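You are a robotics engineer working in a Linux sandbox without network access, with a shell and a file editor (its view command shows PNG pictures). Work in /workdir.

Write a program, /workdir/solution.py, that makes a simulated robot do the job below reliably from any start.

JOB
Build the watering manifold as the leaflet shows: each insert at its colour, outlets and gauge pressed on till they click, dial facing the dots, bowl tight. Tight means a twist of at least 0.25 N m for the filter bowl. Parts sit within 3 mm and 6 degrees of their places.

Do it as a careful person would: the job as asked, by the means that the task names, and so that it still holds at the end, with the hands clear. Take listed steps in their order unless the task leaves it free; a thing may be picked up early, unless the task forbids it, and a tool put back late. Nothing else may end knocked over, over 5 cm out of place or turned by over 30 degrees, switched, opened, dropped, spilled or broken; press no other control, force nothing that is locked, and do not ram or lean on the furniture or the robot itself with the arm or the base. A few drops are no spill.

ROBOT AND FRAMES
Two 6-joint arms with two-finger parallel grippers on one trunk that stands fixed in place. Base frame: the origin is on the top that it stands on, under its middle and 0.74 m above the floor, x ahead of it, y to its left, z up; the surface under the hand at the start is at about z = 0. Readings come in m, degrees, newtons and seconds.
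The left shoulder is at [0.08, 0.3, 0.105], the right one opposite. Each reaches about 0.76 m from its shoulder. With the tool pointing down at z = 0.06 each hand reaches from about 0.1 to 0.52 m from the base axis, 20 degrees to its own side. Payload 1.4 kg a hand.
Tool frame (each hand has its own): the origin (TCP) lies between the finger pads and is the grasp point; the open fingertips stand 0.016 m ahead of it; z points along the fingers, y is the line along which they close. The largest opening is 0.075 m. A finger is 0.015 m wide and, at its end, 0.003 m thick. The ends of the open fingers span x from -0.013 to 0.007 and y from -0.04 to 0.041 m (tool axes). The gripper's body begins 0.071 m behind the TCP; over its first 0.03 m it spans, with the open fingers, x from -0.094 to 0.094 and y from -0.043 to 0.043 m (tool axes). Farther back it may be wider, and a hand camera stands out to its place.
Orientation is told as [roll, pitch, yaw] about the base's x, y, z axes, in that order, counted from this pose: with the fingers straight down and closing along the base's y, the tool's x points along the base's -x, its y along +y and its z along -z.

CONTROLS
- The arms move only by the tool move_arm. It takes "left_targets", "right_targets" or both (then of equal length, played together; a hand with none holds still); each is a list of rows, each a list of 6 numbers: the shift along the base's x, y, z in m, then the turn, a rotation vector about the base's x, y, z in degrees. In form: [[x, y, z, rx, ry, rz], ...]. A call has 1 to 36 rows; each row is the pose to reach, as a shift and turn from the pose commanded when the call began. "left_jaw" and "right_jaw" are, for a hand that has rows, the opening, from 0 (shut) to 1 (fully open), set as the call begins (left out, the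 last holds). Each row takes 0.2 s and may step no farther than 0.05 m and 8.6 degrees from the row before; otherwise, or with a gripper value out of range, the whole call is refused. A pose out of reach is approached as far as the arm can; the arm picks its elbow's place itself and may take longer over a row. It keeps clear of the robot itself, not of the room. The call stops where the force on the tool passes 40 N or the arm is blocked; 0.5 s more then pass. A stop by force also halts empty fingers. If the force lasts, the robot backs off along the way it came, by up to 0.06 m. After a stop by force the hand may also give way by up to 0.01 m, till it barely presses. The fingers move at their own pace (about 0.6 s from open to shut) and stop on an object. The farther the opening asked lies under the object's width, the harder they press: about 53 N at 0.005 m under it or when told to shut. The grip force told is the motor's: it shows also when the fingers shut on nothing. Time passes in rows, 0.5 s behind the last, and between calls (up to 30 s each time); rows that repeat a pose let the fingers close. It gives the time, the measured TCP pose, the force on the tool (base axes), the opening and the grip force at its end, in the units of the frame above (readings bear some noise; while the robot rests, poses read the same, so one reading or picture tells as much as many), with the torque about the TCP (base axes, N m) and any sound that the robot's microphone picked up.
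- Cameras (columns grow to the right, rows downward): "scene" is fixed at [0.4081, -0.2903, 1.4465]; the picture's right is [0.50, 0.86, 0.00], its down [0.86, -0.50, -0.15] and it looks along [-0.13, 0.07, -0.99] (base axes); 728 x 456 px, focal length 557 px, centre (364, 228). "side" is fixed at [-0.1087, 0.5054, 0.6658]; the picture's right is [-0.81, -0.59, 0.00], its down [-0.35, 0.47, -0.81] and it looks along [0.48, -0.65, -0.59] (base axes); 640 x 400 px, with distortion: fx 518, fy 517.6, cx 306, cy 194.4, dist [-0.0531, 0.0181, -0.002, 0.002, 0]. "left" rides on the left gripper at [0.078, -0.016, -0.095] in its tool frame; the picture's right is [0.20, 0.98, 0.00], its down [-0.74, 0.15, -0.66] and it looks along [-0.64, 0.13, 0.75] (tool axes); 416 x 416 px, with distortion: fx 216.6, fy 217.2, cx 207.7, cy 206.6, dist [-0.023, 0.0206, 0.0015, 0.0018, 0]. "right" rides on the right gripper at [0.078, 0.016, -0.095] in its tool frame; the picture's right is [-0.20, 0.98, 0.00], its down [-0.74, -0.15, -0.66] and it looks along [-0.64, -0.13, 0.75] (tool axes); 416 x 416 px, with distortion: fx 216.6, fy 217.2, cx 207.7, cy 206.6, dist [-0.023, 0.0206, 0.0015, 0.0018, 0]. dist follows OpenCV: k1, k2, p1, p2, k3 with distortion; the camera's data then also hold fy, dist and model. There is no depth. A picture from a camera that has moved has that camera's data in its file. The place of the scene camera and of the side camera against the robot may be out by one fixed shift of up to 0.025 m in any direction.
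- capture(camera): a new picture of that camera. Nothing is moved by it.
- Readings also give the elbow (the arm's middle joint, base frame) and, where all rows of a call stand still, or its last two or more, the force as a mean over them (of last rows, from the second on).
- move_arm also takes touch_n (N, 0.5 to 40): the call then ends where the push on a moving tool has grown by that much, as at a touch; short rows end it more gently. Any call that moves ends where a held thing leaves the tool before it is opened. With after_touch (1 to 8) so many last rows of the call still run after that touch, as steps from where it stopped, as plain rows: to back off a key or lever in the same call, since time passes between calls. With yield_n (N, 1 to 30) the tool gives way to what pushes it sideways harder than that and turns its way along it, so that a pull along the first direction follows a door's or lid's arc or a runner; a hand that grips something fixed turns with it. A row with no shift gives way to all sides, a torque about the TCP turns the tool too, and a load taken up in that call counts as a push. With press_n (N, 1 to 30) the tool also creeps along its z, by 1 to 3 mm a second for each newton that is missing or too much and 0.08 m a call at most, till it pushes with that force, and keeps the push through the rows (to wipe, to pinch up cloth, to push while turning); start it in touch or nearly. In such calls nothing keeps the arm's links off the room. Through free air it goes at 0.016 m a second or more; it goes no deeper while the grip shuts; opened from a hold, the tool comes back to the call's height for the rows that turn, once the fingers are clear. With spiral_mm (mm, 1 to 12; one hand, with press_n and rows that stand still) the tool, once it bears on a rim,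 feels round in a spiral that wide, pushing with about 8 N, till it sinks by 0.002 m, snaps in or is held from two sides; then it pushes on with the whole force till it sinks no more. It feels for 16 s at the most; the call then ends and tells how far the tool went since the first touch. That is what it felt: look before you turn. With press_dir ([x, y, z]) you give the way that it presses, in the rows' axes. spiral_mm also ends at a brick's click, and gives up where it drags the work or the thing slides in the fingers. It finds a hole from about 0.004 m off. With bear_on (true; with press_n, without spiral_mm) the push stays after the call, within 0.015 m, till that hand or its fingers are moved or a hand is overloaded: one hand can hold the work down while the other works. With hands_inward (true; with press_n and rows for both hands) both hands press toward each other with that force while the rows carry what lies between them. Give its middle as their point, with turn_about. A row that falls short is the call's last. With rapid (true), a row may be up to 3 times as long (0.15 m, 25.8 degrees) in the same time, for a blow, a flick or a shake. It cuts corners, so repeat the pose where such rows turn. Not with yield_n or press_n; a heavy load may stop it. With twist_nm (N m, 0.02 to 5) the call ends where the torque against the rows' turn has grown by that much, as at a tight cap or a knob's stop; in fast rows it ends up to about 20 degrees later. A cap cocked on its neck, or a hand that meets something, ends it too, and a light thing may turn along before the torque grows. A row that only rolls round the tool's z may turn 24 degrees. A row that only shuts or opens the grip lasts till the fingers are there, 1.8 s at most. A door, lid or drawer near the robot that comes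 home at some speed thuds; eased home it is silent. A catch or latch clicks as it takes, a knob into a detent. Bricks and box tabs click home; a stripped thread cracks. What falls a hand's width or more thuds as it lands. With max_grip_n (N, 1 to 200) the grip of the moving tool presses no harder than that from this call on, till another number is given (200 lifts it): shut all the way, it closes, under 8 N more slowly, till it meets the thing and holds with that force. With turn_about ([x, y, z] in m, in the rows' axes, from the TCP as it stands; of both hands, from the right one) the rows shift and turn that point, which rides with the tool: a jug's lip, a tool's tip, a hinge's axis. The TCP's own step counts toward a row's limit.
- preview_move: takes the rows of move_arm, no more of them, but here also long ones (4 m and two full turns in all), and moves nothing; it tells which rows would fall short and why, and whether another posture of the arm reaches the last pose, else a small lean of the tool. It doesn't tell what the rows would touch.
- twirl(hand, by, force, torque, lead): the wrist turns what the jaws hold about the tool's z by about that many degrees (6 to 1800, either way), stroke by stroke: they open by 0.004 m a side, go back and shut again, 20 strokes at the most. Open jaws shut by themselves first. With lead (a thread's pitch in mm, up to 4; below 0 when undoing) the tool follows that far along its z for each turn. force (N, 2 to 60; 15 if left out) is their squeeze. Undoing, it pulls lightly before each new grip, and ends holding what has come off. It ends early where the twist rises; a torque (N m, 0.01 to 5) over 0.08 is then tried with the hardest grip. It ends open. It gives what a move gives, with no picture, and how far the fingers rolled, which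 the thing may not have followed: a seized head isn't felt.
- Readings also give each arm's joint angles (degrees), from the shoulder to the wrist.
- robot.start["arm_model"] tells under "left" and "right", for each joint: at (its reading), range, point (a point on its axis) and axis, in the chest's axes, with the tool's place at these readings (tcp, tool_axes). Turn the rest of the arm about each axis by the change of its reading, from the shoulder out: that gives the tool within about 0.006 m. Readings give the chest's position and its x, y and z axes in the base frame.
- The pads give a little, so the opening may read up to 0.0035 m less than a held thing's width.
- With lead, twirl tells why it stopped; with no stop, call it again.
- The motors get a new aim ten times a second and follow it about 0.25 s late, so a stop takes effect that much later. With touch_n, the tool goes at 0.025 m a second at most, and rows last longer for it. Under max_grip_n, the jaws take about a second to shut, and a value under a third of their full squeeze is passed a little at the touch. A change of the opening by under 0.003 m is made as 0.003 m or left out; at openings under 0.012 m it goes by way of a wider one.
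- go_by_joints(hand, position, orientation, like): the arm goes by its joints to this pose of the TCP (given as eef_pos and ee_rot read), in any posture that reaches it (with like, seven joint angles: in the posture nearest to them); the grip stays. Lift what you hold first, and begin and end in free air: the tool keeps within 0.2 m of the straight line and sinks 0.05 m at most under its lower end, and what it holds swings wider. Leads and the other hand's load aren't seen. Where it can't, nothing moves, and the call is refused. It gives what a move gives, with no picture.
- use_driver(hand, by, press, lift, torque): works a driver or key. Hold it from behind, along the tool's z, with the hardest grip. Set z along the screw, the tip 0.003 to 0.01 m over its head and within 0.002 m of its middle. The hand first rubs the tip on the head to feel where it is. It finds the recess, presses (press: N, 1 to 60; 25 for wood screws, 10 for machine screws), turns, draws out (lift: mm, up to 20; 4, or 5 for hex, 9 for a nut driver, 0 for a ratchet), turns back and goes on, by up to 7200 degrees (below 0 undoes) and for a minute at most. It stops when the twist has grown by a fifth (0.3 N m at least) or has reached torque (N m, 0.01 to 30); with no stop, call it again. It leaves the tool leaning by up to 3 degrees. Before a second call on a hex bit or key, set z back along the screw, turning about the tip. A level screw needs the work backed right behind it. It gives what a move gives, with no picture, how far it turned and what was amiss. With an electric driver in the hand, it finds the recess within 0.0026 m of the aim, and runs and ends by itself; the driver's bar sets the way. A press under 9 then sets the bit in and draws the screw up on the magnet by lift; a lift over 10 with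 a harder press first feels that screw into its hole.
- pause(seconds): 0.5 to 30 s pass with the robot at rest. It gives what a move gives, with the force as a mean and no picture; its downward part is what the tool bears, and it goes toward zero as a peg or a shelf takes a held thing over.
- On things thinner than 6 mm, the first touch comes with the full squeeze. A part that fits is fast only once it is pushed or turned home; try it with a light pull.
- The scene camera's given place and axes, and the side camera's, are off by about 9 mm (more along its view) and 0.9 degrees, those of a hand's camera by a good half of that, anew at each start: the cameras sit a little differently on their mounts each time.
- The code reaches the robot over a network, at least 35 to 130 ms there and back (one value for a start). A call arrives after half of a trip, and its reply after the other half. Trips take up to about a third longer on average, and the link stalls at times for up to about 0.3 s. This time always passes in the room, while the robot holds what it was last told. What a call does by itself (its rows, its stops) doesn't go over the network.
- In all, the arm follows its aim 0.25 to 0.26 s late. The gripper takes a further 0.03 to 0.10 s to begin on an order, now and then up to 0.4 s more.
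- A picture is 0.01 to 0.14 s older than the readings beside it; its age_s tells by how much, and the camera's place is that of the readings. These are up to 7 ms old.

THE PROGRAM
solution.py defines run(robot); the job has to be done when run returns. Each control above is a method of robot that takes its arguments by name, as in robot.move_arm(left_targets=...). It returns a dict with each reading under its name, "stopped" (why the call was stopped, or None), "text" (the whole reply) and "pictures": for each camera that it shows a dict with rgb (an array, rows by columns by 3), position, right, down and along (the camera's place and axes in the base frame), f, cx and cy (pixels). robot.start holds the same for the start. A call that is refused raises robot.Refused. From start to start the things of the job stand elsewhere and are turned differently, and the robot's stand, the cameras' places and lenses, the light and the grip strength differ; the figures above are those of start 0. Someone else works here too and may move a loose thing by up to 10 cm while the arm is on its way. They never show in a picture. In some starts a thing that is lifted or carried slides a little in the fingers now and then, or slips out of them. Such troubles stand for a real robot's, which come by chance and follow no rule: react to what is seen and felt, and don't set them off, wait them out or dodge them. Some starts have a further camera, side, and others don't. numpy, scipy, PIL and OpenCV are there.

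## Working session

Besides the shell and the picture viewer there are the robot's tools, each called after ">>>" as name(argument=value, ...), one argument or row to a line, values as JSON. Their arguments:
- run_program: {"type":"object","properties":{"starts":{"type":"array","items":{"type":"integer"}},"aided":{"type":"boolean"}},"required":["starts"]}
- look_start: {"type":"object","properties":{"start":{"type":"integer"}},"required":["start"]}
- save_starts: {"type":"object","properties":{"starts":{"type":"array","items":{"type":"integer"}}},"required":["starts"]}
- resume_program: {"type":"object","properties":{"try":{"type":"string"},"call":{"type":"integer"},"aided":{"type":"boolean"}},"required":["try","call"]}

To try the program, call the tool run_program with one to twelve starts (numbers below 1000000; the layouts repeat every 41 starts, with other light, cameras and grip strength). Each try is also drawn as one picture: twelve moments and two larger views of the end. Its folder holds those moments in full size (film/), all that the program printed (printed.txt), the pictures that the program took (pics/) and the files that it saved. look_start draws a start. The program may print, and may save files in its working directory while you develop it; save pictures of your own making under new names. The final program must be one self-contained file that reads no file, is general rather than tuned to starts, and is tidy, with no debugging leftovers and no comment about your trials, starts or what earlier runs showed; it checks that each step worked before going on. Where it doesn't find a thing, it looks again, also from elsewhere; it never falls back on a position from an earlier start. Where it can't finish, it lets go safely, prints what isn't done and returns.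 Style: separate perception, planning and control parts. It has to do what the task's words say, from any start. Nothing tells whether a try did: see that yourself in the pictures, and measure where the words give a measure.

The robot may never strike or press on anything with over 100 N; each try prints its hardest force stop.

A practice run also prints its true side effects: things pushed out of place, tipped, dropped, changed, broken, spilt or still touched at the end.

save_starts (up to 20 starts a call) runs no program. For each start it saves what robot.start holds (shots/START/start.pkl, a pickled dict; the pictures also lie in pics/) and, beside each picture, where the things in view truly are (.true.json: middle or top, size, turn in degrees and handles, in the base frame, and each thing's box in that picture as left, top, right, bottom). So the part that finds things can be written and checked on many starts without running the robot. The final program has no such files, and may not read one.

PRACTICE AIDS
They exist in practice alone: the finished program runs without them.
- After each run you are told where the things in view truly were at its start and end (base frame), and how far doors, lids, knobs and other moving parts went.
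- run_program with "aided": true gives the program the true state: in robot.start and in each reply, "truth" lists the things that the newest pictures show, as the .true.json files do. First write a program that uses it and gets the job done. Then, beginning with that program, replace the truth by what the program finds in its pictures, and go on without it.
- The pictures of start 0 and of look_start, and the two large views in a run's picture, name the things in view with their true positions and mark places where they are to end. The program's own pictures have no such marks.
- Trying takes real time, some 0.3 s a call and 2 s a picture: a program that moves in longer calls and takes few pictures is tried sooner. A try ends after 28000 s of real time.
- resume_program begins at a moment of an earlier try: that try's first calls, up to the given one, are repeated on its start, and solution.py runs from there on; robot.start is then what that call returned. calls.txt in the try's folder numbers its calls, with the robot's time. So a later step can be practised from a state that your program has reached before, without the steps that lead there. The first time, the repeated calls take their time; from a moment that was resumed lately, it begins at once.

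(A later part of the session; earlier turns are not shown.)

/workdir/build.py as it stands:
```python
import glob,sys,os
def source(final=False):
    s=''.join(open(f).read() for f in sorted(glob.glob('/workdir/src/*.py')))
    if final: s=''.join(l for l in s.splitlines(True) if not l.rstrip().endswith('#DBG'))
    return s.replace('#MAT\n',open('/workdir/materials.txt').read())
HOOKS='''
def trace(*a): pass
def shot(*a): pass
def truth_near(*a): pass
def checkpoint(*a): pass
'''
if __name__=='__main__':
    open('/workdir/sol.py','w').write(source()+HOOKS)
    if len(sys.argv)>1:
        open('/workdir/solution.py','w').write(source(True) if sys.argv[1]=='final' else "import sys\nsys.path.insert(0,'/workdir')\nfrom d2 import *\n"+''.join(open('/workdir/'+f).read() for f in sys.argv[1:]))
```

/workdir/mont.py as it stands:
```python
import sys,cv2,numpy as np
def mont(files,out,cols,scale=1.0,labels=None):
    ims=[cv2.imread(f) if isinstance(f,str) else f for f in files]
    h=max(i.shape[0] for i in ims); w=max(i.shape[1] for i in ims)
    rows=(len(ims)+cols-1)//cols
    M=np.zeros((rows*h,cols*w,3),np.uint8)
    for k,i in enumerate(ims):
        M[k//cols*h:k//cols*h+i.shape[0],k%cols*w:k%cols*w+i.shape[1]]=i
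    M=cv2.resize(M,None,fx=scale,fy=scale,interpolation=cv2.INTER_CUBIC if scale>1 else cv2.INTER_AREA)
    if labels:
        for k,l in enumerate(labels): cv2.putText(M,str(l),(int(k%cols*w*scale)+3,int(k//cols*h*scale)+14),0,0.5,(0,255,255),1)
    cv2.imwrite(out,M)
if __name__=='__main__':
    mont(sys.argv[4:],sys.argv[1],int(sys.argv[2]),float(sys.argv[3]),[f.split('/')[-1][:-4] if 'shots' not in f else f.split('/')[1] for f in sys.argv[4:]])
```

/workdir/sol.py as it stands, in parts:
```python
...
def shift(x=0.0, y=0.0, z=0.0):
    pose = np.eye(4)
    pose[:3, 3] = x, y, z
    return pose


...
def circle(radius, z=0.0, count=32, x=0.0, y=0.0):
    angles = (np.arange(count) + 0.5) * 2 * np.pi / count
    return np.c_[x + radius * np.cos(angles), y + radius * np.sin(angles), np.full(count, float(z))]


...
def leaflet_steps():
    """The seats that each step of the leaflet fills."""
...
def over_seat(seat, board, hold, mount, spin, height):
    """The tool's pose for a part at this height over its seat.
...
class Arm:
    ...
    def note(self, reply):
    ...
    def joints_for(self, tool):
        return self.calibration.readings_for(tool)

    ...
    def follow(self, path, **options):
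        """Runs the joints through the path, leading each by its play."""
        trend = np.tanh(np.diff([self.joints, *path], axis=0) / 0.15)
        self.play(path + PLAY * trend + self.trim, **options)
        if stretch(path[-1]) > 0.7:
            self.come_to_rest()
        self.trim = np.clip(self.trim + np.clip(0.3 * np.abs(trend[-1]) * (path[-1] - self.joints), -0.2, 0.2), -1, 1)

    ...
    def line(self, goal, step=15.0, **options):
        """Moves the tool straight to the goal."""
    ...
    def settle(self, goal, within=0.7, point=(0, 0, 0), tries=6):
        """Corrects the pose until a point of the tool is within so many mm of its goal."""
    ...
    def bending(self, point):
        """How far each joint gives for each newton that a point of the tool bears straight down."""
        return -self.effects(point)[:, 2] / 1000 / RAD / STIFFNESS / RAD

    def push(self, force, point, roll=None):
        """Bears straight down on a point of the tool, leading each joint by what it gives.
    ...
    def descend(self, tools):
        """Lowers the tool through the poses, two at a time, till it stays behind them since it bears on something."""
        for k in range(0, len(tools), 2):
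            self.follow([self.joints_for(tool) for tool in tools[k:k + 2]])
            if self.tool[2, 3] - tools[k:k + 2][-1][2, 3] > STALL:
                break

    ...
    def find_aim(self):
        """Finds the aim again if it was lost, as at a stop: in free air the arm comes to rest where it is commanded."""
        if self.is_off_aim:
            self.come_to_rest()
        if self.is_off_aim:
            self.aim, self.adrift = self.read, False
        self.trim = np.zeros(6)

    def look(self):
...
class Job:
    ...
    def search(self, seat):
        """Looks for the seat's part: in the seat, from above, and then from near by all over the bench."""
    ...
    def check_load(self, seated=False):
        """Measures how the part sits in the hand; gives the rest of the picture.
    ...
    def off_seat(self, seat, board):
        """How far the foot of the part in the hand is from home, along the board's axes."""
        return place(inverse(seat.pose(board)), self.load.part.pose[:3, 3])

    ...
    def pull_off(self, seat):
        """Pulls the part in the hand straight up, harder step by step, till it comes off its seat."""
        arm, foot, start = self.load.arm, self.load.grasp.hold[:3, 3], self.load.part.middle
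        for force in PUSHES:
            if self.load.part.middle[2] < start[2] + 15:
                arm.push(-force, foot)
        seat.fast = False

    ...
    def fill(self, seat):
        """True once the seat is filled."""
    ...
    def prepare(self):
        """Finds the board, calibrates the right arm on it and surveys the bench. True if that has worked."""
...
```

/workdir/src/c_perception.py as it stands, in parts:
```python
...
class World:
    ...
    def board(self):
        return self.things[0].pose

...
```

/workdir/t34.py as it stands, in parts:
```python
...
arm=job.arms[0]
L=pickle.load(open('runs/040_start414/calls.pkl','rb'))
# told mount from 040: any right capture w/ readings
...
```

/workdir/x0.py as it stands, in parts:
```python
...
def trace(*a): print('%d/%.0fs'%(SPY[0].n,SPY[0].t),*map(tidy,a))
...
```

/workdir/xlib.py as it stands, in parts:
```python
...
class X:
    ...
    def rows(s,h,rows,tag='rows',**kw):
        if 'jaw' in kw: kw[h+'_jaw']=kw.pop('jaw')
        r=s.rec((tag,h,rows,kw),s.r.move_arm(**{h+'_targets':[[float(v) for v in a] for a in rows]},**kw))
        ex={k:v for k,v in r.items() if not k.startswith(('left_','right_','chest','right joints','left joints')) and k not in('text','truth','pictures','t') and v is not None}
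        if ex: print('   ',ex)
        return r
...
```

```bash
cd /workdir && cat src/e_control.py; cat xa.py xr.py; sed -n 310,326p src/d_planning.py
```

```text
# ======================================================================================
# Control
# ======================================================================================

PLAY = np.array([0.4, 0.5, 0.5, 0.25, 0.3, 0.3])    # how far each joint trails its command
STIFFNESS = np.array([80.0, 80, 80, 10, 10, 10])    # of each joint, N m per radian
BACKLASH = 0.16                                     # of the swing joint, unseen by its reading
STALL = 3.0                                         # how far the tool stays behind once it is held up
ROW_SHIFT, ROW_TURN, CALL_ROWS = 42.0, 7.5, 36


def told_tool(reply, side):
    pose = shift(*np.array(reply[f"{side}_eef_pos"]) * 1000)
    pose[:3, :3] = Rotation.from_euler("xyz", reply[f"{side}_ee_rot"], degrees=True).as_matrix()
    return pose @ DOWN


class Setback(Exception):
    """A step went wrong, but may be tried again."""


class NoWay(Setback):
    """No arm can be brought to where it is needed."""


class Arm:
    """One arm with its hand and camera. Poses are true ones, by way of the calibration."""

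    def __init__(self, robot, side):
        self.robot, self.side = robot, side
        self.read, self.slack = None, 0.0
        self.note(robot.start)
        self.aim = self.read        # the joint angles that are commanded
        self.adrift = False         # whether the aim is known only roughly
        self.trim = np.zeros(6)     # how much more than their play the joints have lately needed to be led by
        picture = robot.start["pictures"][side]
        self.calibration = Calibration(side, inverse(told_tool(robot.start, side)) @ told_camera(picture))
        mount = find_camera_mount([picture], self.calibration.mount, self.opening)
        if mount is not None:
            self.calibration.set_mount(mount)
        self.waiting = self.joints
        self.clicks = 0
        self.reluctance = 0.0       # added to the cost of each transfer that this arm makes

    def note(self, reply):
        read = solve_joints(self.side, told_tool(reply, self.side))
        if np.isnan(read).any():
            swing, shoulder, _, elbow, wrist, bend, roll = reply[f"{self.side}_joint angles"]
            sign = 1 if self.side == "right" else -1
            read = np.array([sign * swing, shoulder, elbow, wrist, sign * (bend - 90), sign * roll])
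        if self.read is not None:
            self.slack = np.clip(self.slack - (read[0] - self.read[0]), -BACKLASH, BACKLASH)
        self.read = read
        self.reply = reply  #DBG
        self.opening = reply[f"{self.side}_opening"] * 1000
        self.twist = reply[f"{self.side}_ft_torque"][2]
        self.force = np.array(reply[f"{self.side}_contact_force"])  #DBG
        return reply

    @property
    def joints(self):
        return self.read + (self.slack, 0, 0, 0, 0, 0)

    @property
    def tool(self):
        return self.calibration.tool(self.joints)

    def joints_for(self, tool):
        return self.calibration.readings_for(tool)

    def effects(self, point):
        """For each joint: how a degree of it shifts a point of the tool and turns the tool."""
        tool = self.tool
        return np.array([gap(tool, self.calibration.tool(self.joints + 0.1 * step), point) * 10 for step in np.eye(6)])

    def send(self, rows, jaw=None, **options):
        """Plays rows of shifts (mm) and turns, counted from the commanded pose."""
        arguments = {f"{self.side}_targets": (np.array(rows, float) * (0.001, 0.001, 0.001, 1, 1, 1)).tolist()}
        if jaw is not None:
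            arguments[f"{self.side}_jaw"] = float(np.clip(jaw / FULL_OPENING, 0, 1))
        lead = self.aim - self.read
        try:
            reply = self.note(self.robot.move_arm(**arguments, **options))
        except self.robot.Refused as refusal:
            raise Setback(f"a move was refused: {refusal}") from refusal
        self.clicks += any(sound in str(reply.get("heard")) for sound in ("snap", "click"))
        if reply["stopped"]:
            self.aim, self.adrift = self.read, True
            raise Setback(f"the {self.side} arm was {reply['stopped']}")
        if any("out of reach" in key for key in reply):
            self.aim, self.adrift = self.read + lead, True
            raise Setback(f"the {self.side} arm fell short")

    def play(self, aims, **options):
        """Commands the joints through the aims."""
        aims = np.clip(aims, JOINT_LOW - 1, JOINT_HIGH + 1)
        poses = [forward(self.side, aim) for aim in self.paced([self.aim, *aims])]
        while len(poses) > 1:
            self.send([gap(poses[0], pose) for pose in poses[1:CALL_ROWS + 1]], **options)
            poses = poses[CALL_ROWS:]
        self.aim = aims[-1]

    def follow(self, path, **options):
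        """Runs the joints through the path, leading each by its play."""
        trend = np.tanh(np.diff([self.joints, *path], axis=0) / 0.15)
        self.play(path + PLAY * trend + self.trim, **options)
        if stretch(path[-1]) > 0.7:
            self.come_to_rest()
        self.trim = np.clip(self.trim + np.clip(0.3 * np.abs(trend[-1]) * (path[-1] - self.joints), -0.2, 0.2), -1, 1)

    def paced(self, aims):
        """The aims, with as many in between as the limits of a row ask for, and more where the arm would sway."""
        paced = [aims[0]]
        for start, end in zip(aims, aims[1:]):
            for count in itertools.count(1):
                steps = np.linspace(start, end, count + 1)
                poses = [forward(self.side, step) for step in steps]
                gaps = np.array([gap(a, b) for a, b in zip(poses, poses[1:])])
                if length(gaps[:, :3]).max() < ROW_SHIFT and length(gaps[:, 3:]).max() < ROW_TURN:
                    break
            for a, b in zip(steps, steps[1:]):
                paced += list(np.linspace(a, b, int(np.abs(b - a)[1:3].max() * stretch(b) / 1.5) + 2)[1:])
        return paced

    def line(self, goal, step=15.0, **options):
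        """Moves the tool straight to the goal."""
        start = self.tool
        way = gap(start, goal)
        count = int(max(length(way[:3]) / step, length(way[3:]) / 6)) + 1
        path = [self.joints_for(nudged(start, way * k / count)) for k in range(1, count + 1)]
        if joint_margin(np.array(path)).min() < -2:
            raise Setback(f"the {self.side} arm doesn't reach that far")
        self.follow(path, **options)

    def settle(self, goal, within=0.7, point=(0, 0, 0), tries=6):
        """Corrects the pose until a point of the tool is within so many mm of its goal."""
        weights = np.array([1, 1, 0.4, 0.7, 0.7, 0.4])
        for _ in range(tries):
            tool = self.tool
            miss = gap(tool, goal, point) * weights
            if length(miss) < within:
                break
            effect = self.effects(point) * weights
            self.follow([self.joints + np.linalg.solve(effect @ effect.T + 0.2 * np.eye(6), effect @ miss)])

    def grip(self, opening, force=200):
        self.send([np.zeros(6)], opening, max_grip_n=force)

    def bending(self, point):
        """How far each joint gives for each newton that a point of the tool bears straight down."""
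        return -self.effects(point)[:, 2] / 1000 / RAD / STIFFNESS / RAD

    def push(self, force, point, roll=None):
        """Bears straight down on a point of the tool, leading each joint by what it gives.

        The last joint is steered back to the roll if one is given, so that the part isn't turned.
        """
        bent = force * self.bending(point)
        aim = self.read + bent + PLAY * np.tanh(bent * RAD * STIFFNESS / 0.1)
        if roll is not None:
            aim[5] += 1.5 * (roll - self.read[5])
        self.play(np.linspace(self.aim, aim, 4)[1:])
        self.trim = np.zeros(6)

    def descend(self, tools):
        """Lowers the tool through the poses, two at a time, till it stays behind them since it bears on something."""
        for k in range(0, len(tools), 2):
            self.follow([self.joints_for(tool) for tool in tools[k:k + 2]])
            if self.tool[2, 3] - tools[k:k + 2][-1][2, 3] > STALL:
                break

    def relax(self):
        """Stops bearing on what the hand touches."""
        self.play([self.read])
        self.trim = np.zeros(6)

    def come_to_rest(self):
        for _ in range(8):
            before = self.tool
            self.note(self.robot.pause(seconds=0.5))
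            if length(gap(before, self.tool)) < 0.5:
                break

    @property
    def is_off_aim(self):
        return self.adrift or length(gap(forward(self.side, self.aim), forward(self.side, self.read))[3:]) > 2

    def find_aim(self):
        """Finds the aim again if it was lost, as at a stop: in free air the arm comes to rest where it is commanded."""
        if self.is_off_aim:
            self.come_to_rest()
        if self.is_off_aim:
            self.aim, self.adrift = self.read, False
        self.trim = np.zeros(6)

    def look(self):
        self.come_to_rest()
        picture = self.robot.capture(camera=self.side)["pictures"][self.side]
        view = View(picture, self.tool @ self.calibration.mount)
        view.picture = picture  #DBG
        hide_gripper(view, self.tool, self.opening)
        return view
def main(robot):
    prep=Job.prepare
    def p(job): ok=prep(job);save(job,"prep");print([(t.kind,t.middle.round().tolist()) for t in job.world.things]);return ok
    Job.prepare=p
    sol.run(robot)
def main(robot):
    if robot.start['t']>1500:
        job=restore(robot,'035_start301/state_gauge.pkl')
        steps=leaflet_steps()[-1:];seat=steps[0][0];seat.fast=True
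        job.world.things=[t for t in job.world.things if t.kind!='gauge'];job.astray=seat.pose(job.world.board)[:3,3]
    else:
        job=restore(robot,'035_start317/state_filter_screen.pkl')
        steps=leaflet_steps()[-2:]
    job.build(steps);job.withdraw();print('left',steps)
    rise: float = 25.0
    cost: float = 0.0
    seat: Seat = None       # if the part is to be entered there


def spins(kind, pose):
    """The poses that look the same as this one."""
    return np.array([pose @ turn(2, angle) for angle in ([0] if kind == "gauge" else range(0, 360, 15))])


def free_spots(world, room, count=7):
    """Points of the bench with bare room around them, spread over where the arms reach well."""
    grid = bench_grid(world, 20, 170, 450, 120)
    free = np.array([room.gaps(point[None] + 10 * UP, enough=110).min() for point in grid])
    keep = (free > 62) & world.seen_bare(grid)
    merit = free - 0.05 * length(grid - world.board[:3, 3]) + 0.3 * np.minimum(within_work_area(world.board, grid), 240)
    grid, merit, spots = grid[keep], merit[keep], []
```

```bash
cd /workdir && cat > t38.py <<'E'
# t38.py : how often feel_in helps, by kind
import re,glob,collections
S=collections.defaultdict(collections.Counter)
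for f in sorted(glob.glob('runs/03[2-9]_*/out.txt')+glob.glob('runs/04*_*/out.txt')):
    seat=None;feels=0
    for l in open(f,errors='ignore'):
        l=re.sub(' +',' ',l.strip()).replace('[ ','[');w=l.split(' ')
        if len(w)<2: continue
        if w[1]=='=====': seat=[k for k in('insert','outlet','ring','screen','bowl','gauge') if k in l][0]
        if w[1]=='aligned': feels=0
        if w[1]=='feel': feels+=1
        if w[1]=='lowered':
            z=float(l[l.index('[')+1:l.index(']')].split()[2])
            lim=dict(insert=14,outlet=15,ring=99,screen=9,bowl=22,gauge=8)[seat]
            S[seat][(feels,'in' if z<lim else 'out')]+=1
for k,v in S.items(): print(k,sorted(v.items()))
E
python3 t38.py
```

```text
insert [((0, 'in'), 371)]
outlet [((0, 'in'), 315), ((1, 'in'), 12), ((2, 'in'), 14), ((3, 'in'), 17), ((3, 'out'), 3)]
ring [((0, 'in'), 72)]
screen [((0, 'in'), 46), ((1, 'in'), 17), ((2, 'in'), 6), ((3, 'in'), 2), ((3, 'out'), 11)]
bowl [((0, 'in'), 70), ((1, 'in'), 1)]
gauge [((0, 'in'), 49), ((1, 'in'), 23), ((2, 'in'), 6), ((3, 'in'), 5), ((3, 'out'), 19)]
```

```bash
cd /workdir && cat > t39.py <<'E'
# t39.py kind : truth at the misses (offset of the middle from its final place)
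from d2 import *
import re,glob,sys
np.set_printoptions(precision=1,suppress=True,linewidth=200)
kind=sys.argv[1];lim=dict(outlet=15,screen=9,gauge=8)[kind]
for f in sorted(glob.glob('/workdir/runs/03[2-9]_*/out.txt')+glob.glob('/workdir/runs/04*_*/out.txt')):
    seat=None;rows=[]
    for l in open(f,errors='ignore'):
        l=re.sub(' +',' ',l.strip()).replace('[ ','[');w=l.split(' ')
        if len(w)<2: continue
        if w[1]=='=====': seat=kind in l
        if w[1]=='deliver': ch=l[l.index('(('):]
        if w[1]=='aligned': al=int(w[0].split('/')[0])
        if w[1]=='lowered' and seat:
            z=float(l[l.index('[')+1:l.index(']')].split()[2])
            if z>lim: rows.append((al,int(w[0].split('/')[0]),ch,l[l.index('['):]))
    if not rows: continue
    try: L=pickle.load(open(f.replace('out.txt','calls.pkl'),'rb'))
    except Exception: continue
    T=[(n,np.array(t['centre'])*1000,t['tilt']) for n,(nm,kw,r) in enumerate(L,1) for t in r.get('truth') or [] if nm=='capture' and kind in t['name']]
    if not T: continue
    end=T[-1][1]
    for al,n,ch,s in rows:
        b=[t for t in T if t[0]<=al][-1];a=[t for t in T if t[0]>n][0]
        print(f.split('/')[-2],n,ch,s,'| before',b[1]-end,b[2],'after',a[1]-end,a[2])
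E
./py t39.py gauge; ./py t39.py screen; grep -n "def gauge_shape" -A16 src/b_models.py
```

```text
032_start9 1026 ((r -22 0) (r 0 0)) [-1. -3.6 8.1] [-4.6 -1. 10.9] | before [ 4.  0. 11.] 9 after [ 3. -1.  4.] 7
033_start103 979 ((r -12 0) (r -24 0)) [0.7 -1.9 13.7] [-0.3 -0.5 6. ] | before [-3.  0. 12.] 6 after [ 0. -2. 12.] 6
033_start202 852 ((r -42 0) (r -24 0)) [-11.8 -1.5 8.6] [2.1 -0.9 4.6] | before [ 1. -7. 14.] 16 after [-1.  8.  7.] 15
033_start202 879 ((r -42 0) (r -24 0)) [-4. -0.3 11.4] [1.1 -2.2 8.1] | before [ 1. -4. 14.] 21 after [ 0.  0. 11.] 25
034_start251 909 ((r -12 0) (r -24 0)) [-1.7 3.3 15.2] [1.9 2. 7. ] | before [-1.  1. 12.] 5 after [ 3.  1. 13.] 6
040_start416 886 ((r -61 0) (r -24 0)) [-2.5 0.4 10.8] [-2.7 -3.8 7.2] | before [-2. -2. 13.] 0 after [ 2.  1. 11.] 3
040_start427 940 ((r -24 0)) [-1. -1.1 13.2] [-0.7 -0.5 8.7] | before [ 0. -4. 15.] 1 after [ 0. -3. 13.] 0
040_start430 938 ((r 0 0) (r -24 0)) [-2.6 -1.1 11.1] [1.3 -1.5 9.1] | before [ 0.  3. 13.] 0 after [-1.  2. 12.] 1
040_start431 927 ((r -11 0) (r -24 0)) [0.3 -2.5 13.7] [1.1 0.2 8.7] | before [ 0. -1. 15.] 10 after [-1. -2. 12.] 10
040_start431 955 ((r -13 0) (r -24 0)) [-0.8 -1.9 13.8] [0.5 -0.8 9.2] | before [-2. -1. 14.] 7 after [ 1.  0. 12.] 10
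040_start431 984 ((r -12 0) (r -24 0)) [-2.4 -0.4 13.9] [0.1 0.1 7.7] | before [ 1. -1. 13.] 10 after [ 2.  0. 12.] 10
040_start431 1045 ((r -34 0) (r 0 0)) [-3.4 5.9 13.6] [0.1 -0.3 4.4] | before [-6. -2. 13.] 7 after [ 5.  3. 13.] 9
040_start431 1076 ((r -36 0) (r 0 0)) [1.5 -0.5 12.3] [-5.3 -0.2 10.7] | before [-5.  0. 14.] 2 after [ 0.  0. 10.] 1
041_start436 862 ((r -24 0)) [1.2 -1.2 13.4] [1. -1.2 6.9] | before [ 0. -3. 14.] 1 after [ 0. -3. 13.] 1
041_start437 947 ((r -63 0) (r -24 0)) [-4.8 2.2 12.8] [0.6 -2.6 3.7] | before [ 0. -7. 14.] 3 after [ 3.  0. 13.] 6
041_start437 1117 ((r -60 0) (r 0 0)) [-0. -0.7 11.8] [-6.3 -5.2 9.9] | before [-1. -1. 14.] 3 after [ 1.  0. 11.] 3
041_start437 1148 ((r -61 0) (r 0 0)) [-3.6 1.6 12.6] [-4.5 -5.5 9.2] | before [-3. -3. 13.] 1 after [ 2.  1. 11.] 2
041_start437 1180 ((r -62 0) (r 0 0)) [-1.6 0.5 12.2] [-4.9 -4.3 7.2] | before [-1. -1. 14.] 1 after [ 1.  0. 11.] 1
041_start443 899 ((r -25 0)) [-0.4 0.3 11.2] [-0.5 -0.6 6.4] | before [-1. -7. 19.] 0 after [ 0. -9. 13.] 1
032_start10 713 ((r -25 0)) [-2.3 2.8 15.7] [0. 0.6 2.8] | before [-3. -1. 21.] 1 after [ 0.  0. 17.] 3
032_start33 684 ((r -12 0)) [-1. -0.7 17.3] [1.8 0.7 5.7] | before [-2.  0. 21.] 0 after [-1.  0. 18.] 2
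032_start38 641 ((r 12 0)) [-6.5 -0. 15.7] [1.7 -1.4 6.5] | before [ 1.  1. 22.] 0 after [ 0.  6. 18.] 1
032_start9 756 ((r -12 0)) [-6.2 9.6 12.6] [3.9 2.5 6.8] | before [-2.  0. 21.] 1 after [ 4.  2. 16.] 12
033_start125 606 ((r -12 0)) [0.2 0.7 16.8] [2.5 1.6 6.8] | before [-2. -1. 21.] 0 after [-1. -1. 18.] 2
034_start260 1012 ((r -11 0)) [0.6 1.2 16.1] [-0.6 -0.5 6.4] | before [-2. -4. 18.] 1 after [ 0. -1. 18.] 3
035_start295 634 ((r -13 0)) [-2.1 3.7 15.4] [1.1 0.8 7.2] | before [-1. -1. 21.] 0 after [ 1.  0. 17.] 5
035_start295 661 ((r -19 0)) [-1.7 2.1 15.7] [-0.2 0.1 8.2] | before [-5. -2. 23.] 1 after [ 1.  2. 18.] 1
035_start301 978 ((r -12 0)) [5.1 14.8 11. ] [0.5 1.8 6.8] | before [-3. -3. 18.] 5 after [ 1.  9. 14.] 23
040_start430 670 ((r -12 0)) [-2.6 3.7 15.1] [1.7 0.2 6.7] | before [-2. -1. 22.] 1 after [ 1.  0. 17.] 7
041_start438 652 ((r -25 0)) [-3.3 4.2 15.6] [2.6 1.2 5.6] | before [-3. -1. 21.] 1 after [ 0.  0. 17.] 6
113:def gauge_shape():
114-    """The dial faces -y."""
115-    shape = Shape().drum("brass", 4.8, 0, 13.3, 0.8).block("brass", (-7, -7, 13.3), (7, 7, 24))
116-    dial = shift(z=45) @ turn(0, 90)
117-    shape.pieces.append(Piece("case", place(dial, Shape().drum("case", 21.8, -10, 10, 1.2).points), 45))
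118-    shape.solids.append(Solid(dial, np.array([22.0, 22, 10]), True))
119-    shape.face("white", place(dial, circle(19.8, 10.4)), (0, -1, 0))
120-    return shape.face("back", place(dial, circle(21.4, -9.5)), (0, 1, 0))
121-
122-
123-def leaflet_shape():
124-    """A sheet that leans back from its lower edge, which runs along x."""
125-    sheet = turn(0, LEAFLET_SLOPE)
126-    points = place(sheet, corners((-LEAFLET_HALF, 0, 0), (LEAFLET_HALF, LEAFLET_TALL, 0)))
127-    solid = Solid(sheet @ shift(0, LEAFLET_TALL / 2, -40), np.array([LEAFLET_HALF, LEAFLET_TALL / 2, 40]))
128-    return Shape([Piece("white", points, 0)], [solid])
129-
```

```bash
cd /workdir
cat > xg.py <<'E'
def main(robot):
    job=Job(robot);job.prepare();seat=leaflet_steps()[-1][0];rng=np.random.default_rng(int(abs(job.world.board[0,3])*100))
    real=Job.enter;old=Job.feel_in;mode=['A',np.zeros(3)]
    def truth(): return [(np.array(t['centre'])*1000,t['tilt']) for t in SPY[0].truth or [] if 'gauge' in t['name']]
    def feel(self,seat,board,tool0):
        arm,foot=self.load.arm,self.load.grasp.hold[:3,3];m,off=mode
        tool_at=lambda z: shift(*off)@tool0(z)
        arm.line(tool_at(seat.clear+3));arm.settle(tool_at(seat.clear+3),0.7,foot,3)
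        arm.follow([arm.joints_for(tool_at(h)) for h in (seat.clear+1,seat.clear-1.5)])
        n0=SPY[0].n;H=lambda: seat.home+self.off_seat(seat,board)[2]
        if m=='A': old(self,seat,board,tool_at)
        else:
            arm.descend([tool_at(z) for z in np.arange(seat.clear-3,seat.home-6,-2.0)])
            if H()<52: m+='0'
            elif m=='C':
                r=arm.note(robot.move_arm(**{arm.side+'_targets':[[0]*6]},press_n=8,spiral_mm=6,press_dir=[0,0,-1]))
                print(r['text'][:0]);arm.aim,arm.adrift=arm.read+8*arm.bending(foot),True
            else:
                for radius in (1.5,3,4.5,6,None):
                    arm.push(7,foot);h=H();trace('feel',m,radius,self.off_seat(seat,board),arm.force)
                    if h<52 or radius is None: break
                    if m=='B': arm.follow([arm.joints_for(shift(*s)@tool_at(h-5)) for s in circle(radius,count=10)])
                    else: arm.follow([arm.joints_for(shift(*s)@tool_at(h))+4*arm.bending(foot) for s in circle(radius,count=12)])
        n=SPY[0].n-n0;f=arm.force;o=self.off_seat(seat,board);arm.look();trace('TRIAL',m,off,'calls',n,o,f,truth(),arm.clicks)
    Job.feel_in=feel
    def enter(self,seat,spin):
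        load=self.load;arm=load.arm;trace('GRASP',load.grasp.tilt,load.grasp.width)
        for k in range(4):
            a=rng.uniform(0,6.28);off=(2.5,3.5,4.5,3)[k]*np.array([np.cos(a),np.sin(a),0])
            for m in rng.permutation(list('ABCD')):
                mode[:]=str(m),off;load.entries=0
                try: real(self,seat,spin)
                except Setback as e: trace('SB',e)
                if arm.clicks: self.pull_off(seat);arm.clicks=0
                arm.line(shift(z=30)@arm.tool,7);arm.find_aim();self.check_load();trace('AFTER',truth())
                arm.line(over_seat(seat,self.world.board,load.grasp.hold,arm.calibration.mount,spin,seat.clear+8))
        raise KeyboardInterrupt
    Job.enter=enter
    try: job.fill(seat)
    except KeyboardInterrupt: pass
E
python3 build.py x0.py xg.py
```

```text
(no output)
```

>>> run_program(
  starts=[437,436,427,443,432,438],
  aided=true,
)

```text
start 437: the program ran to its end; ended at 463 s after 507 calls; force stops 0; side effects: drip gauge is still touched; picture: runs/042_start437/film.png
truly, at the start (base frame, m): blue flow insert middle [0.543, -0.482, 0.014], turned 20.0 degrees; yellow flow insert middle [0.397, -0.356, 0.014], turned 168.0 degrees; red flow insert middle [0.414, -0.636, 0.014], turned -4.0 degrees; white flow insert middle [0.399, -0.429, 0.014], turned 132.0 degrees; green flow insert middle [0.5, -0.342, 0.014], turned 133.0 degrees; filter screen middle [0.514, -0.235, 0.035], turned -49.0 degrees; seal ring middle [0.388, 0.005, 0.011], turned -103.0 degrees; barbed outlet middle [0.233, -0.568, 0.027], turned -125.0 degrees; barbed outlet middle [0.239, -0.688, 0.015], turned 134.0 degrees; barbed outlet middle [0.212, -0.496, 0.015], turned -52.0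 degrees; barbed outlet middle [0.359, -0.665, 0.015], turned -39.0 degrees; barbed outlet middle [0.343, -0.551, 0.015], turned 178.0 degrees; filter bowl middle [0.414, -0.124, 0.025], turned 83.0 degrees; pressure gauge middle [0.411, -0.273, 0.01], turned 26.0 degrees; insert strip middle [0.44, -0.44, 0.009], turned -90.0 degrees; tool case middle [0.47, 0.22, 0.058], turned 179.0 degrees
truly, at the end (base frame, m): blue flow insert middle [0.543, -0.482, 0.014], turned 20.0 degrees; yellow flow insert middle [0.397, -0.356, 0.014], turned 168.0 degrees; red flow insert middle [0.414, -0.636, 0.014], turned -4.0 degrees; white flow insert middle [0.399, -0.429, 0.014], turned 132.0 degrees; green flow insert middle [0.5, -0.342, 0.014], turned 133.0 degrees; filter screen middle [0.514, -0.235, 0.035], turned -49.0 degrees; seal ring middle [0.388, 0.005, 0.011], turned -103.0 degrees; barbed outlet middle [0.233, -0.568, 0.027], turned -125.0 degrees; barbed outlet middle [0.239, -0.688, 0.015], turned 134.0 degrees; barbed outlet middle [0.212, -0.496, 0.015], turned -52.0 degrees; barbed outlet middle [0.359, -0.665, 0.015], turned -39.0 degrees; barbed outlet middle [0.343, -0.551, 0.015], turned 178.0 degrees; filter bowl middle [0.414, -0.124, 0.025], turned 83.0 degrees; pressure gauge middle [0.342, -0.217, 0.108], turned 31.0 degrees; ring rest middle [0.388, 0.005, 0.006], turned -103.0 degrees; insert strip middle [0.44, -0.44, 0.009], turned -90.0 degrees

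start 436: the program ran to its end; ended at 639 s after 577 calls; force stops 0; side effects: drip gauge is still touched; picture: runs/042_start436/film.png
truly, at the start (base frame, m): blue flow insert middle [0.562, -0.31, 0.014], turned -20.0 degrees; yellow flow insert middle [0.481, -0.223, 0.014], turned -19.0 degrees; red flow insert middle [0.382, -0.446, 0.008], turned -86.0 degrees; white flow insert middle [0.395, -0.335, 0.014], turned 137.0 degrees; green flow insert middle [0.553, -0.256, 0.014], turned 1.0 degrees; filter screen middle [0.494, -0.035, 0.035], turned 167.0 degrees; seal ring middle [0.429, 0.006, 0.011], turned -90.0 degrees; barbed outlet middle [0.196, -0.388, 0.015], turned -157.0 degrees; barbed outlet middle [0.243, -0.614, 0.015], turned -109.0 degrees; barbed outlet middle [0.38, -0.532, 0.027], turned -84.0 degrees; barbed outlet middle [0.546, -0.457, 0.015], turned -63.0 degrees; barbed outlet middle [0.47, -0.552, 0.015], turned -33.0 degrees; filter bowl middle [0.474, 0.101, 0.025], turned -76.0 degrees; pressure gauge middle [0.395, -0.152, 0.034], turned 157.0 degrees; tool case middle [0.47, 0.32, 0.058], turned 179.0 degrees; ring rest middle [0.429, 0.006, 0.006], turned -90.0 degrees
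truly, at the end (base frame, m): blue flow insert middle [0.562, -0.31, 0.014], turned -20.0 degrees; yellow flow insert middle [0.481, -0.223, 0.014], turned -19.0 degrees; red flow insert middle [0.382, -0.446, 0.008], turned -86.0 degrees; white flow insert middle [0.395, -0.335, 0.014], turned 137.0 degrees; green flow insert middle [0.553, -0.256, 0.014], turned 1.0 degrees; filter screen middle [0.494, -0.035, 0.035], turned 167.0 degrees; seal ring middle [0.429, 0.006, 0.011], turned -90.0 degrees; barbed outlet middle [0.196, -0.388, 0.015], turned -157.0 degrees; barbed outlet middle [0.243, -0.614, 0.015], turned -109.0 degrees; barbed outlet middle [0.38, -0.532, 0.027], turned -84.0 degrees; barbed outlet middle [0.546, -0.457, 0.015], turned -63.0 degrees; barbed outlet middle [0.47, -0.552, 0.015], turned -33.0 degrees; filter bowl middle [0.474, 0.101, 0.025], turned -76.0 degrees; pressure gauge middle [0.342, -0.123, 0.105], turned -92.0 degrees; ring rest middle [0.429, 0.006, 0.006], turned -90.0 degrees; insert strip middle [0.44, -0.34, 0.009], turned -90.0 degrees

start 427: the program ran to its end; ended at 545 s after 532 calls; force stops 0; side effects: drip gauge is still touched; picture: runs/042_start427/film.png
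truly, at the start (base frame, m): blue flow insert middle [0.402, -0.495, 0.014], turned -141.0 degrees; yellow flow insert middle [0.407, -0.35, 0.014], turned -70.0 degrees; red flow insert middle [0.539, -0.523, 0.014], turned -62.0 degrees; white flow insert middle [0.555, -0.452, 0.014], turned -50.0 degrees; green flow insert middle [0.409, -0.296, 0.014], turned 84.0 degrees; filter screen middle [0.541, -0.295, 0.035], turned 25.0 degrees; seal ring middle [0.286, -0.011, 0.011], turned -66.0 degrees; barbed outlet middle [0.12, -0.466, 0.015], turned 159.0 degrees; barbed outlet middle [0.274, -0.584, 0.015], turned 174.0 degrees; barbed outlet middle [0.223, -0.514, 0.015], turned 10.0 degrees; barbed outlet middle [0.486, -0.641, 0.015], turned 8.0 degrees; barbed outlet middle [0.415, -0.63, 0.015], turned 82.0 degrees; filter bowl middle [0.447, -0.041, 0.025], turned 99.0 degrees; pressure gauge middle [0.538, -0.187, 0.01], turned 122.0 degrees; tool case middle [0.47, 0.22, 0.058], turned 179.0 degrees; insert strip middle [0.44, -0.44, 0.009], turned -90.0 degrees
truly, at the end (base frame, m): blue flow insert middle [0.402, -0.495, 0.014], turned -141.0 degrees; yellow flow insert middle [0.407, -0.35, 0.014], turned -70.0 degrees; red flow insert middle [0.539, -0.523, 0.014], turned -62.0 degrees; white flow insert middle [0.555, -0.452, 0.014], turned -50.0 degrees; green flow insert middle [0.409, -0.296, 0.014], turned 84.0 degrees; filter screen middle [0.541, -0.295, 0.035], turned 25.0 degrees; seal ring middle [0.286, -0.011, 0.011], turned -66.0 degrees; barbed outlet middle [0.12, -0.466, 0.015], turned 159.0 degrees; barbed outlet middle [0.274, -0.584, 0.015], turned 174.0 degrees; barbed outlet middle [0.223, -0.514, 0.015], turned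 10.0 degrees; barbed outlet middle [0.486, -0.641, 0.015], turned 8.0 degrees; barbed outlet middle [0.415, -0.63, 0.015], turned 82.0 degrees; filter bowl middle [0.447, -0.041, 0.025], turned 99.0 degrees; pressure gauge middle [0.336, -0.214, 0.102], turned 35.0 degrees; ring rest middle [0.286, -0.011, 0.006], turned -66.0 degrees; insert strip middle [0.44, -0.44, 0.009], turned -90.0 degrees

start 443: the program ran to its end; ended at 501 s after 525 calls; force stops 0; side effects: drip gauge is still touched; picture: runs/042_start443/film.png
truly, at the start (base frame, m): blue flow insert middle [0.44, -0.382, 0.02], turned -90.0 degrees; yellow flow insert middle [0.51, -0.232, 0.014], turned 129.0 degrees; red flow insert middle [0.54, -0.361, 0.014], turned 100.0 degrees; white flow insert middle [0.44, -0.34, 0.02], turned -90.0 degrees; green flow insert middle [0.47, -0.205, 0.014], turned 81.0 degrees; filter screen middle [0.219, -0.354, 0.035], turned -7.0 degrees; seal ring middle [0.357, 0.074, 0.011], turned -71.0 degrees; barbed outlet middle [0.221, -0.452, 0.015], turned 73.0 degrees; barbed outlet middle [0.305, -0.623, 0.015], turned -54.0 degrees; barbed outlet middle [0.328, -0.489, 0.015], turned -71.0 degrees; barbed outlet middle [0.409, -0.542, 0.015], turned -149.0 degrees; barbed outlet middle [0.533, -0.49, 0.015], turned -161.0 degrees; filter bowl middle [0.465, 0.074, 0.025], turned 146.0 degrees; pressure gauge middle [0.535, -0.154, 0.01], turned 105.0 degrees; tool case middle [0.47, 0.32, 0.058], turned 179.0 degrees; ring rest middle [0.357, 0.074, 0.006], turned -71.0 degrees
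truly, at the end (base frame, m): blue flow insert middle [0.44, -0.382, 0.02], turned -90.0 degrees; yellow flow insert middle [0.51, -0.232, 0.014], turned 129.0 degrees; red flow insert middle [0.54, -0.361, 0.014], turned 100.0 degrees; white flow insert middle [0.44, -0.34, 0.02], turned -90.0 degrees; green flow insert middle [0.47, -0.205, 0.014], turned 81.0 degrees; filter screen middle [0.219, -0.354, 0.035], turned -7.0 degrees; seal ring middle [0.357, 0.074, 0.011], turned -71.0 degrees; barbed outlet middle [0.221, -0.452, 0.015], turned 73.0 degrees; barbed outlet middle [0.305, -0.623, 0.015], turned -54.0 degrees; barbed outlet middle [0.328, -0.489, 0.015], turned -71.0 degrees; barbed outlet middle [0.409, -0.542, 0.015], turned -149.0 degrees; barbed outlet middle [0.533, -0.49, 0.015], turned -161.0 degrees; filter bowl middle [0.465, 0.074, 0.025], turned 146.0 degrees; pressure gauge middle [0.338, -0.118, 0.109], turned 52.0 degrees; ring rest middle [0.357, 0.074, 0.006], turned -71.0 degrees; insert strip middle [0.44, -0.34, 0.009], turned -90.0 degrees

start 432: the program ran to its end; ended at 585 s after 550 calls; force stops 0; side effects: drip gauge is still touched; picture: runs/042_start432/film.png
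truly, at the start (base frame, m): blue flow insert middle [0.528, -0.479, 0.014], turned 106.0 degrees; yellow flow insert middle [0.394, -0.328, 0.014], turned -93.0 degrees; red flow insert middle [0.44, -0.524, 0.02], turned -90.0 degrees; white flow insert middle [0.489, -0.323, 0.014], turned 178.0 degrees; green flow insert middle [0.503, -0.356, 0.014], turned -175.0 degrees; filter screen middle [0.166, -0.22, 0.035], turned -112.0 degrees; seal ring middle [0.302, 0.021, 0.011], turned -75.0 degrees; barbed outlet middle [0.251, -0.586, 0.015], turned -96.0 degrees; barbed outlet middle [0.323, -0.662, 0.015], turned -131.0 degrees; barbed outlet middle [0.352, -0.565, 0.015], turned 16.0 degrees; barbed outlet middle [0.54, -0.62, 0.027], turned -81.0 degrees; barbed outlet middle [0.412, -0.653, 0.015], turned -111.0 degrees; filter bowl middle [0.467, 0.009, 0.025], turned -16.0 degrees; pressure gauge middle [0.517, -0.258, 0.01], turned 51.0 degrees; tool case middle [0.47, 0.22, 0.058], turned 179.0 degrees; insert strip middle [0.44, -0.44, 0.009], turned -90.0 degrees
truly, at the end (base frame, m): blue flow insert middle [0.528, -0.479, 0.014], turned 106.0 degrees; yellow flow insert middle [0.394, -0.328, 0.014], turned -93.0 degrees; red flow insert middle [0.44, -0.524, 0.02], turned -90.0 degrees; white flow insert middle [0.489, -0.323, 0.014], turned 178.0 degrees; green flow insert middle [0.503, -0.356, 0.014], turned -175.0 degrees; filter screen middle [0.166, -0.22, 0.035], turned -112.0 degrees; seal ring middle [0.302, 0.021, 0.011], turned -75.0 degrees; barbed outlet middle [0.251, -0.586, 0.015], turned -96.0 degrees; barbed outlet middle [0.323, -0.662, 0.015], turned -131.0 degrees; barbed outlet middle [0.352, -0.565, 0.015],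 turned 16.0 degrees; barbed outlet middle [0.54, -0.62, 0.027], turned -81.0 degrees; barbed outlet middle [0.412, -0.653, 0.015], turned -111.0 degrees; filter bowl middle [0.467, 0.009, 0.025], turned -16.0 degrees; pressure gauge middle [0.339, -0.221, 0.1], turned 31.0 degrees; ring rest middle [0.302, 0.021, 0.006], turned -75.0 degrees; insert strip middle [0.44, -0.44, 0.009], turned -90.0 degrees

start 438: the program ran to its end; ended at 607 s after 548 calls; force stops 0; side effects: drip gauge is still touched; picture: runs/042_start438/film.png
truly, at the start (base frame, m): blue flow insert middle [0.476, -0.444, 0.014], turned -37.0 degrees; yellow flow insert middle [0.479, -0.247, 0.014], turned -96.0 degrees; red flow insert middle [0.435, -0.471, 0.02], turned -90.0 degrees; white flow insert middle [0.542, -0.255, 0.014], turned -104.0 degrees; green flow insert middle [0.5, -0.302, 0.014], turned -166.0 degrees; filter screen middle [0.33, 0.127, 0.035], turned -125.0 degrees; seal ring middle [0.236, 0.006, 0.011], turned -61.0 degrees; barbed outlet middle [0.272, -0.476, 0.015], turned 138.0 degrees; barbed outlet middle [0.28, -0.561, 0.015], turned -60.0 degrees; barbed outlet middle [0.342, -0.471, 0.015], turned 72.0 degrees; barbed outlet middle [0.503, -0.533, 0.015], turned -36.0 degrees; barbed outlet middle [0.54, -0.405, 0.015], turned 18.0 degrees; filter bowl middle [0.47, 0.066, 0.025], turned -27.0 degrees; pressure gauge middle [0.42, -0.2, 0.01], turned -116.0 degrees; tool case middle [0.47, 0.32, 0.058], turned 179.0 degrees; insert strip middle [0.436, -0.387, 0.009], turned -90.0 degrees
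truly, at the end (base frame, m): blue flow insert middle [0.476, -0.444, 0.014], turned -37.0 degrees; yellow flow insert middle [0.479, -0.247, 0.014], turned -96.0 degrees; red flow insert middle [0.435, -0.471, 0.02], turned -90.0 degrees; white flow insert middle [0.542, -0.255, 0.014], turned -104.0 degrees; green flow insert middle [0.5, -0.302, 0.014], turned -166.0 degrees; filter screen middle [0.33, 0.127, 0.035], turned -125.0 degrees; seal ring middle [0.236, 0.006, 0.011], turned -61.0 degrees; barbed outlet middle [0.272, -0.476, 0.015], turned 138.0 degrees; barbed outlet middle [0.28, -0.561, 0.015], turned -60.0 degrees; barbed outlet middle [0.342, -0.471, 0.015], turned 72.0 degrees; barbed outlet middle [0.503, -0.533, 0.015], turned -36.0 degrees; barbed outlet middle [0.54, -0.405, 0.015], turned 18.0 degrees; filter bowl middle [0.47, 0.066, 0.025], turned -27.0 degrees; pressure gauge middle [0.338, -0.117, 0.106], turned -170.0 degrees; ring rest middle [0.236, 0.006, 0.006], turned -61.0 degrees; insert strip middle [0.436, -0.387, 0.009], turned -90.0 degrees
```

```bash
cd /workdir; cat > t40.py <<'E'
import re,glob,sys,collections
S=collections.defaultdict(collections.Counter)
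for f in sorted(glob.glob('runs/%03d_*/out.txt'%int(sys.argv[1]))):
    out=[]
    for l in open(f,errors='ignore'):
        l=re.sub(' +',' ',l.strip()).replace('[ ','[')
        if ' GRASP' in l: out.append(l.split('GRASP')[1])
        if ' SB ' in l or 'Trace' in l: out.append('!'+l[:90])
        if ' TRIAL' in l:
            m=l.split()[2];t=re.search(r'\(\(\[(.*?)\] (\d+)\)\) (\d)',l)
            if not t: out.append(m+'?');continue
            z=float(t[1].split()[2]);n=re.search(r'calls (\d+)',l)[1]
            out.append('%s:%d/%s°/%s%s'%(m,z,t[2],n,'snap' if t[3]!='0' else ''));S[m[0]]['in' if z<86 else 'out']+=1
    print(f.split('/')[1],' '.join(out))
print({k:dict(v) for k,v in S.items()})
E
python3 t40.py 42
```

```text
042_start427  38.5 44 D:80/12°/10 A:91/9°/7 C0:80/15°/4 B0:80/15°/4 C0:80/17°/4 B:75/15°/2 A:80/13°/5 D0:80/14°/4 A:80/14°/5 B0:80/17°/4 C0:80/15°/4 D0:79/26°/4 D0:80/26°/4 A:80/27°/4 B0:80/28°/4 C0:80/28°/4
042_start432  40.5 44 C0:80/2°/3 B0:80/2°/3 A:82/5°/6 D0:82/5°/3 C:80/1°/3 D:80/3°/4 A:92/3°/7 B:80/3°/2 D:81/4°/2 A:92/5°/7 C:85/9°/2 B:84/7°/2 D:89/7°/10 C:92/10°/2 B:80/12°/10 A:92/10°/7
042_start436  -23.4 20 B:85/11°/6 C:91/12°/2 D:83/1°/2 A:80/1°/5 A:92/2°/7 D:92/3°/10 B:81/3°/8 C0:80/3°/4 D:76/5°/11 B:92/2°/10 C:92/2°/2 A:92/2°/7 C:80/1°/2 B:85/3°/10 D:92/3°/10 A:80/2°/8
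042_start437  40.8 44 B0:89/3°/4 A:89/2°/4 D0:88/2°/4 C0:89/2°/4 A:88/3°/4 C0:90/3°/4 B0:92/3°/4 D0:92/3°/4 A:92/3°/4 B0:92/3°/4 C0:92/3°/4 D0:92/3°/4 B0:92/3°/4 D0:92/4°/4 A:92/3°/4 C0:92/3°/4
042_start438  39.9 44 C0:80/1°/3 B:80/1°/2 D:80/3°/2 A:81/3°/4 C0:81/4°/3 D0:81/4°/3 A:80/4°/6 B0:81/4°/3 A:91/4°/7 D:92/6°/10 B:81/4°/10 C:81/4°/2 D:76/13°/10 C:82/5°/2 A:91/8°/7 B:91/7°/10
042_start443  47.3 44 B0:92/3°/4 D0:92/2°/4 A:91/2°/4 C0:91/2°/4 D0:92/3°/4 B0:92/2°/4 A:92/2°/4 C0:92/2°/4 D0:84/3°/4 C0:85/3°/4 B0:84/3°/4 A:87/3°/4 D0:92/2°/4 C0:92/2°/4 B0:92/3°/4 A:92/2°/4
{'D': {'in': 13, 'out': 11}, 'A': {'out': 16, 'in': 8}, 'C': {'in': 14, 'out': 10}, 'B': {'in': 15, 'out': 9}}
```

```bash
cd /workdir && cat t21.py | cut -c1-260 | head -30; cat d2.py | cut -c1-200 | head -40
```

```text
# gauge fits: share and error against truth
from d2 import *
import sol,sys
D=pickle.load(open('gauge.pkl','rb'));rs=np.random.default_rng(0)
def view(x):
    v,th=loadshot(x['r'],x['k'])
    if x['tag']!='load': hide_gripper(v,v.pose@inverse(x['mount']),x['opening'])
    return v,th
def one(x):
    v,th=view(x);t=x['g'][0];rs=np.random.default_rng(x['k']);true=x['c'] is not None and length(t.middle-x['c'])<9
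    P=nudged(t.pose,np.r_[rs.normal(size=3)*(1,1,.4),0,0,rs.normal()*1.5],t.middle)
    if x['tag']=='load': tool=v.pose@inverse(x['mount']);f=sight_load(v,'gauge',tool,inverse(tool)@P)
    else: f=sight_placed(v,Thing('gauge',P,t.sunk))
    e=place(f.pose,(0,0,34.5))-x['c'] if true else np.zeros(3)
    return (x['tag'][:4],'flat' if abs(t.pose[2,1])>.7 else 'up',true,f.share,length(e),x["r"],x["k"],e,agreement(v,Thing("gauge",P,t.sunk).shape,f.pose)[0])
if __name__=='__main__':
    from multiprocessing import Pool
    S=[x for x in D if x['g'] and 'search' not in x['tag'] and not(x['r']=='26:2' and x['k']>126)];R=Pool(2).map(one,S)
    for key in sorted({r[:3] for r in R}):
        A=np.array([(*r[3:5],r[-1]) for r in R if r[:3]==key]);print(key,len(A),'share',np.percentile(A[:,0],[0,10,50,100]),'err',np.percentile(A[:,1],[50,90,100]),"agree",np.percentile(A[:,2],[0,10,50,100]))
    if len(sys.argv)>1:
        for r in R:
            if r[2] and (r[3]<.45 or r[4]>4) or not r[2] and r[3]>.33: print(*r[:3],'%.2f'%r[3],*r[5:])
import pickle,json,time,cv2,numpy as np
from sol import *
from mont import mont
np.set_printoptions(precision=2,suppress=True,linewidth=170)
def gam(im,g=.7): return (255*(np.clip(im,0,255)/255.)**g).astype(np.uint8)
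def start(k): return pickle.load(open(f'shots/{k}/start.pkl','rb'))
def truth(k): return json.load(open(f'shots/{k}/pics/000_scene.true.json'))['things']
KIND={'barbed outlet':'outlet','filter screen':'screen','seal ring':'ring','filter bowl':'bowl','pressure gauge':'gauge','insert strip':'strip','tool case':'case','ring rest':'rest','coiled garden hos
def overlay(view,items,sc=2,box=None,col=(255,0,255)):
    x0,y0,x1,y1=box or (0,0,*view.size)
    src=gam(view.rgb[...,::-1]*(.75+.25*view.open[...,None]))
    im=cv2.warpAffine(src,np.array([[sc,0,-x0*sc+(sc-1)/2],[0,sc,-y0*sc+(sc-1)/2]],float),(int((x1-x0)*sc),int((y1-y0)*sc)),flags=cv2.INTER_CUBIC)
    for shape,pose in items:
        for p in visible_pieces(shape,pose,view.eye):
            u=(view.project(place(pose,p.points))-[x0,y0]+.5)*sc-.5
            h=cv2.convexHull(np.clip(u,-3000,3000).astype(np.float32))[:,0];h=np.vstack([h,h[:1]])
            run=np.r_[0,np.cumsum(length(np.diff(h,axis=0)))];s=np.arange(0,min(run[-1],8000),5)
            for a,b in zip(np.interp(s,run,h[:,0]),np.interp(s,run,h[:,1])):
                if 0<=a<im.shape[1]-1 and 0<=b<im.shape[0]-1: im[int(round(b)),int(round(a))]=col
    return im
def crop(view,shape,pose,px=240,items=(),minr=14):
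    u=view.project(place(pose,shape.points));c=(u.min(0)+u.max(0))/2;r=max((u.max(0)-u.min(0)).max()*.75,minr)
    im=overlay(view,[(shape,pose),*items],px/(2*r),(c[0]-r,c[1]-r,c[0]+r,c[1]+r));return cv2.resize(im,(px,px))
def caps(run,cam=None):
    L=pickle.load(open(f'runs/{run}/log.pkl','rb'))
    return [(t[2],r['pictures'][t[1]]) for t,r in L if t[0]=='cap' and cam in(None,t[1])]
def told(r,side):
    P=shift(*np.array(r[side+'_eef_pos'])*1000);P[:3,:3]=Rotation.from_euler('xyz',r[side+'_ee_rot'],degrees=True).as_matrix();return P@DOWN
def resting(kind,x,y,yaw,how,z=0):
    S=SHAPES[kind]
    if how=='up': return flat(x,y,yaw,z)
    r=np.abs(S.points[:,1]).max()
    return flat(x,y,yaw,r)@turn(1,90)@turn(2,how if not isinstance(how,str) else 0)@shift(z=-S.middle[2])
def plot(x,y,t,sc=60,w=300,h=200,line=False,c=None):
    im=np.full((h,w,3),255,np.uint8);x0,x1=np.min(x),np.max(x)+1e-9
    for k in(-1,0,1):cv2.line(im,(0,int(h/2-k*sc)),(w,int(h/2-k*sc)),(180,180,180))
    for yy,col in zip(np.atleast_2d(y),[(200,0,0),(0,0,220),(0,150,0)]):
        P=np.c_[10+(w-20)*(np.array(x)-x0)/(x1-x0),h/2-sc*np.array(yy)].astype(np.int32)
        for p in P: cv2.circle(im,tuple(map(int,p)),2,col,-1)
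        if line: cv2.polylines(im,[P],False,col)
```

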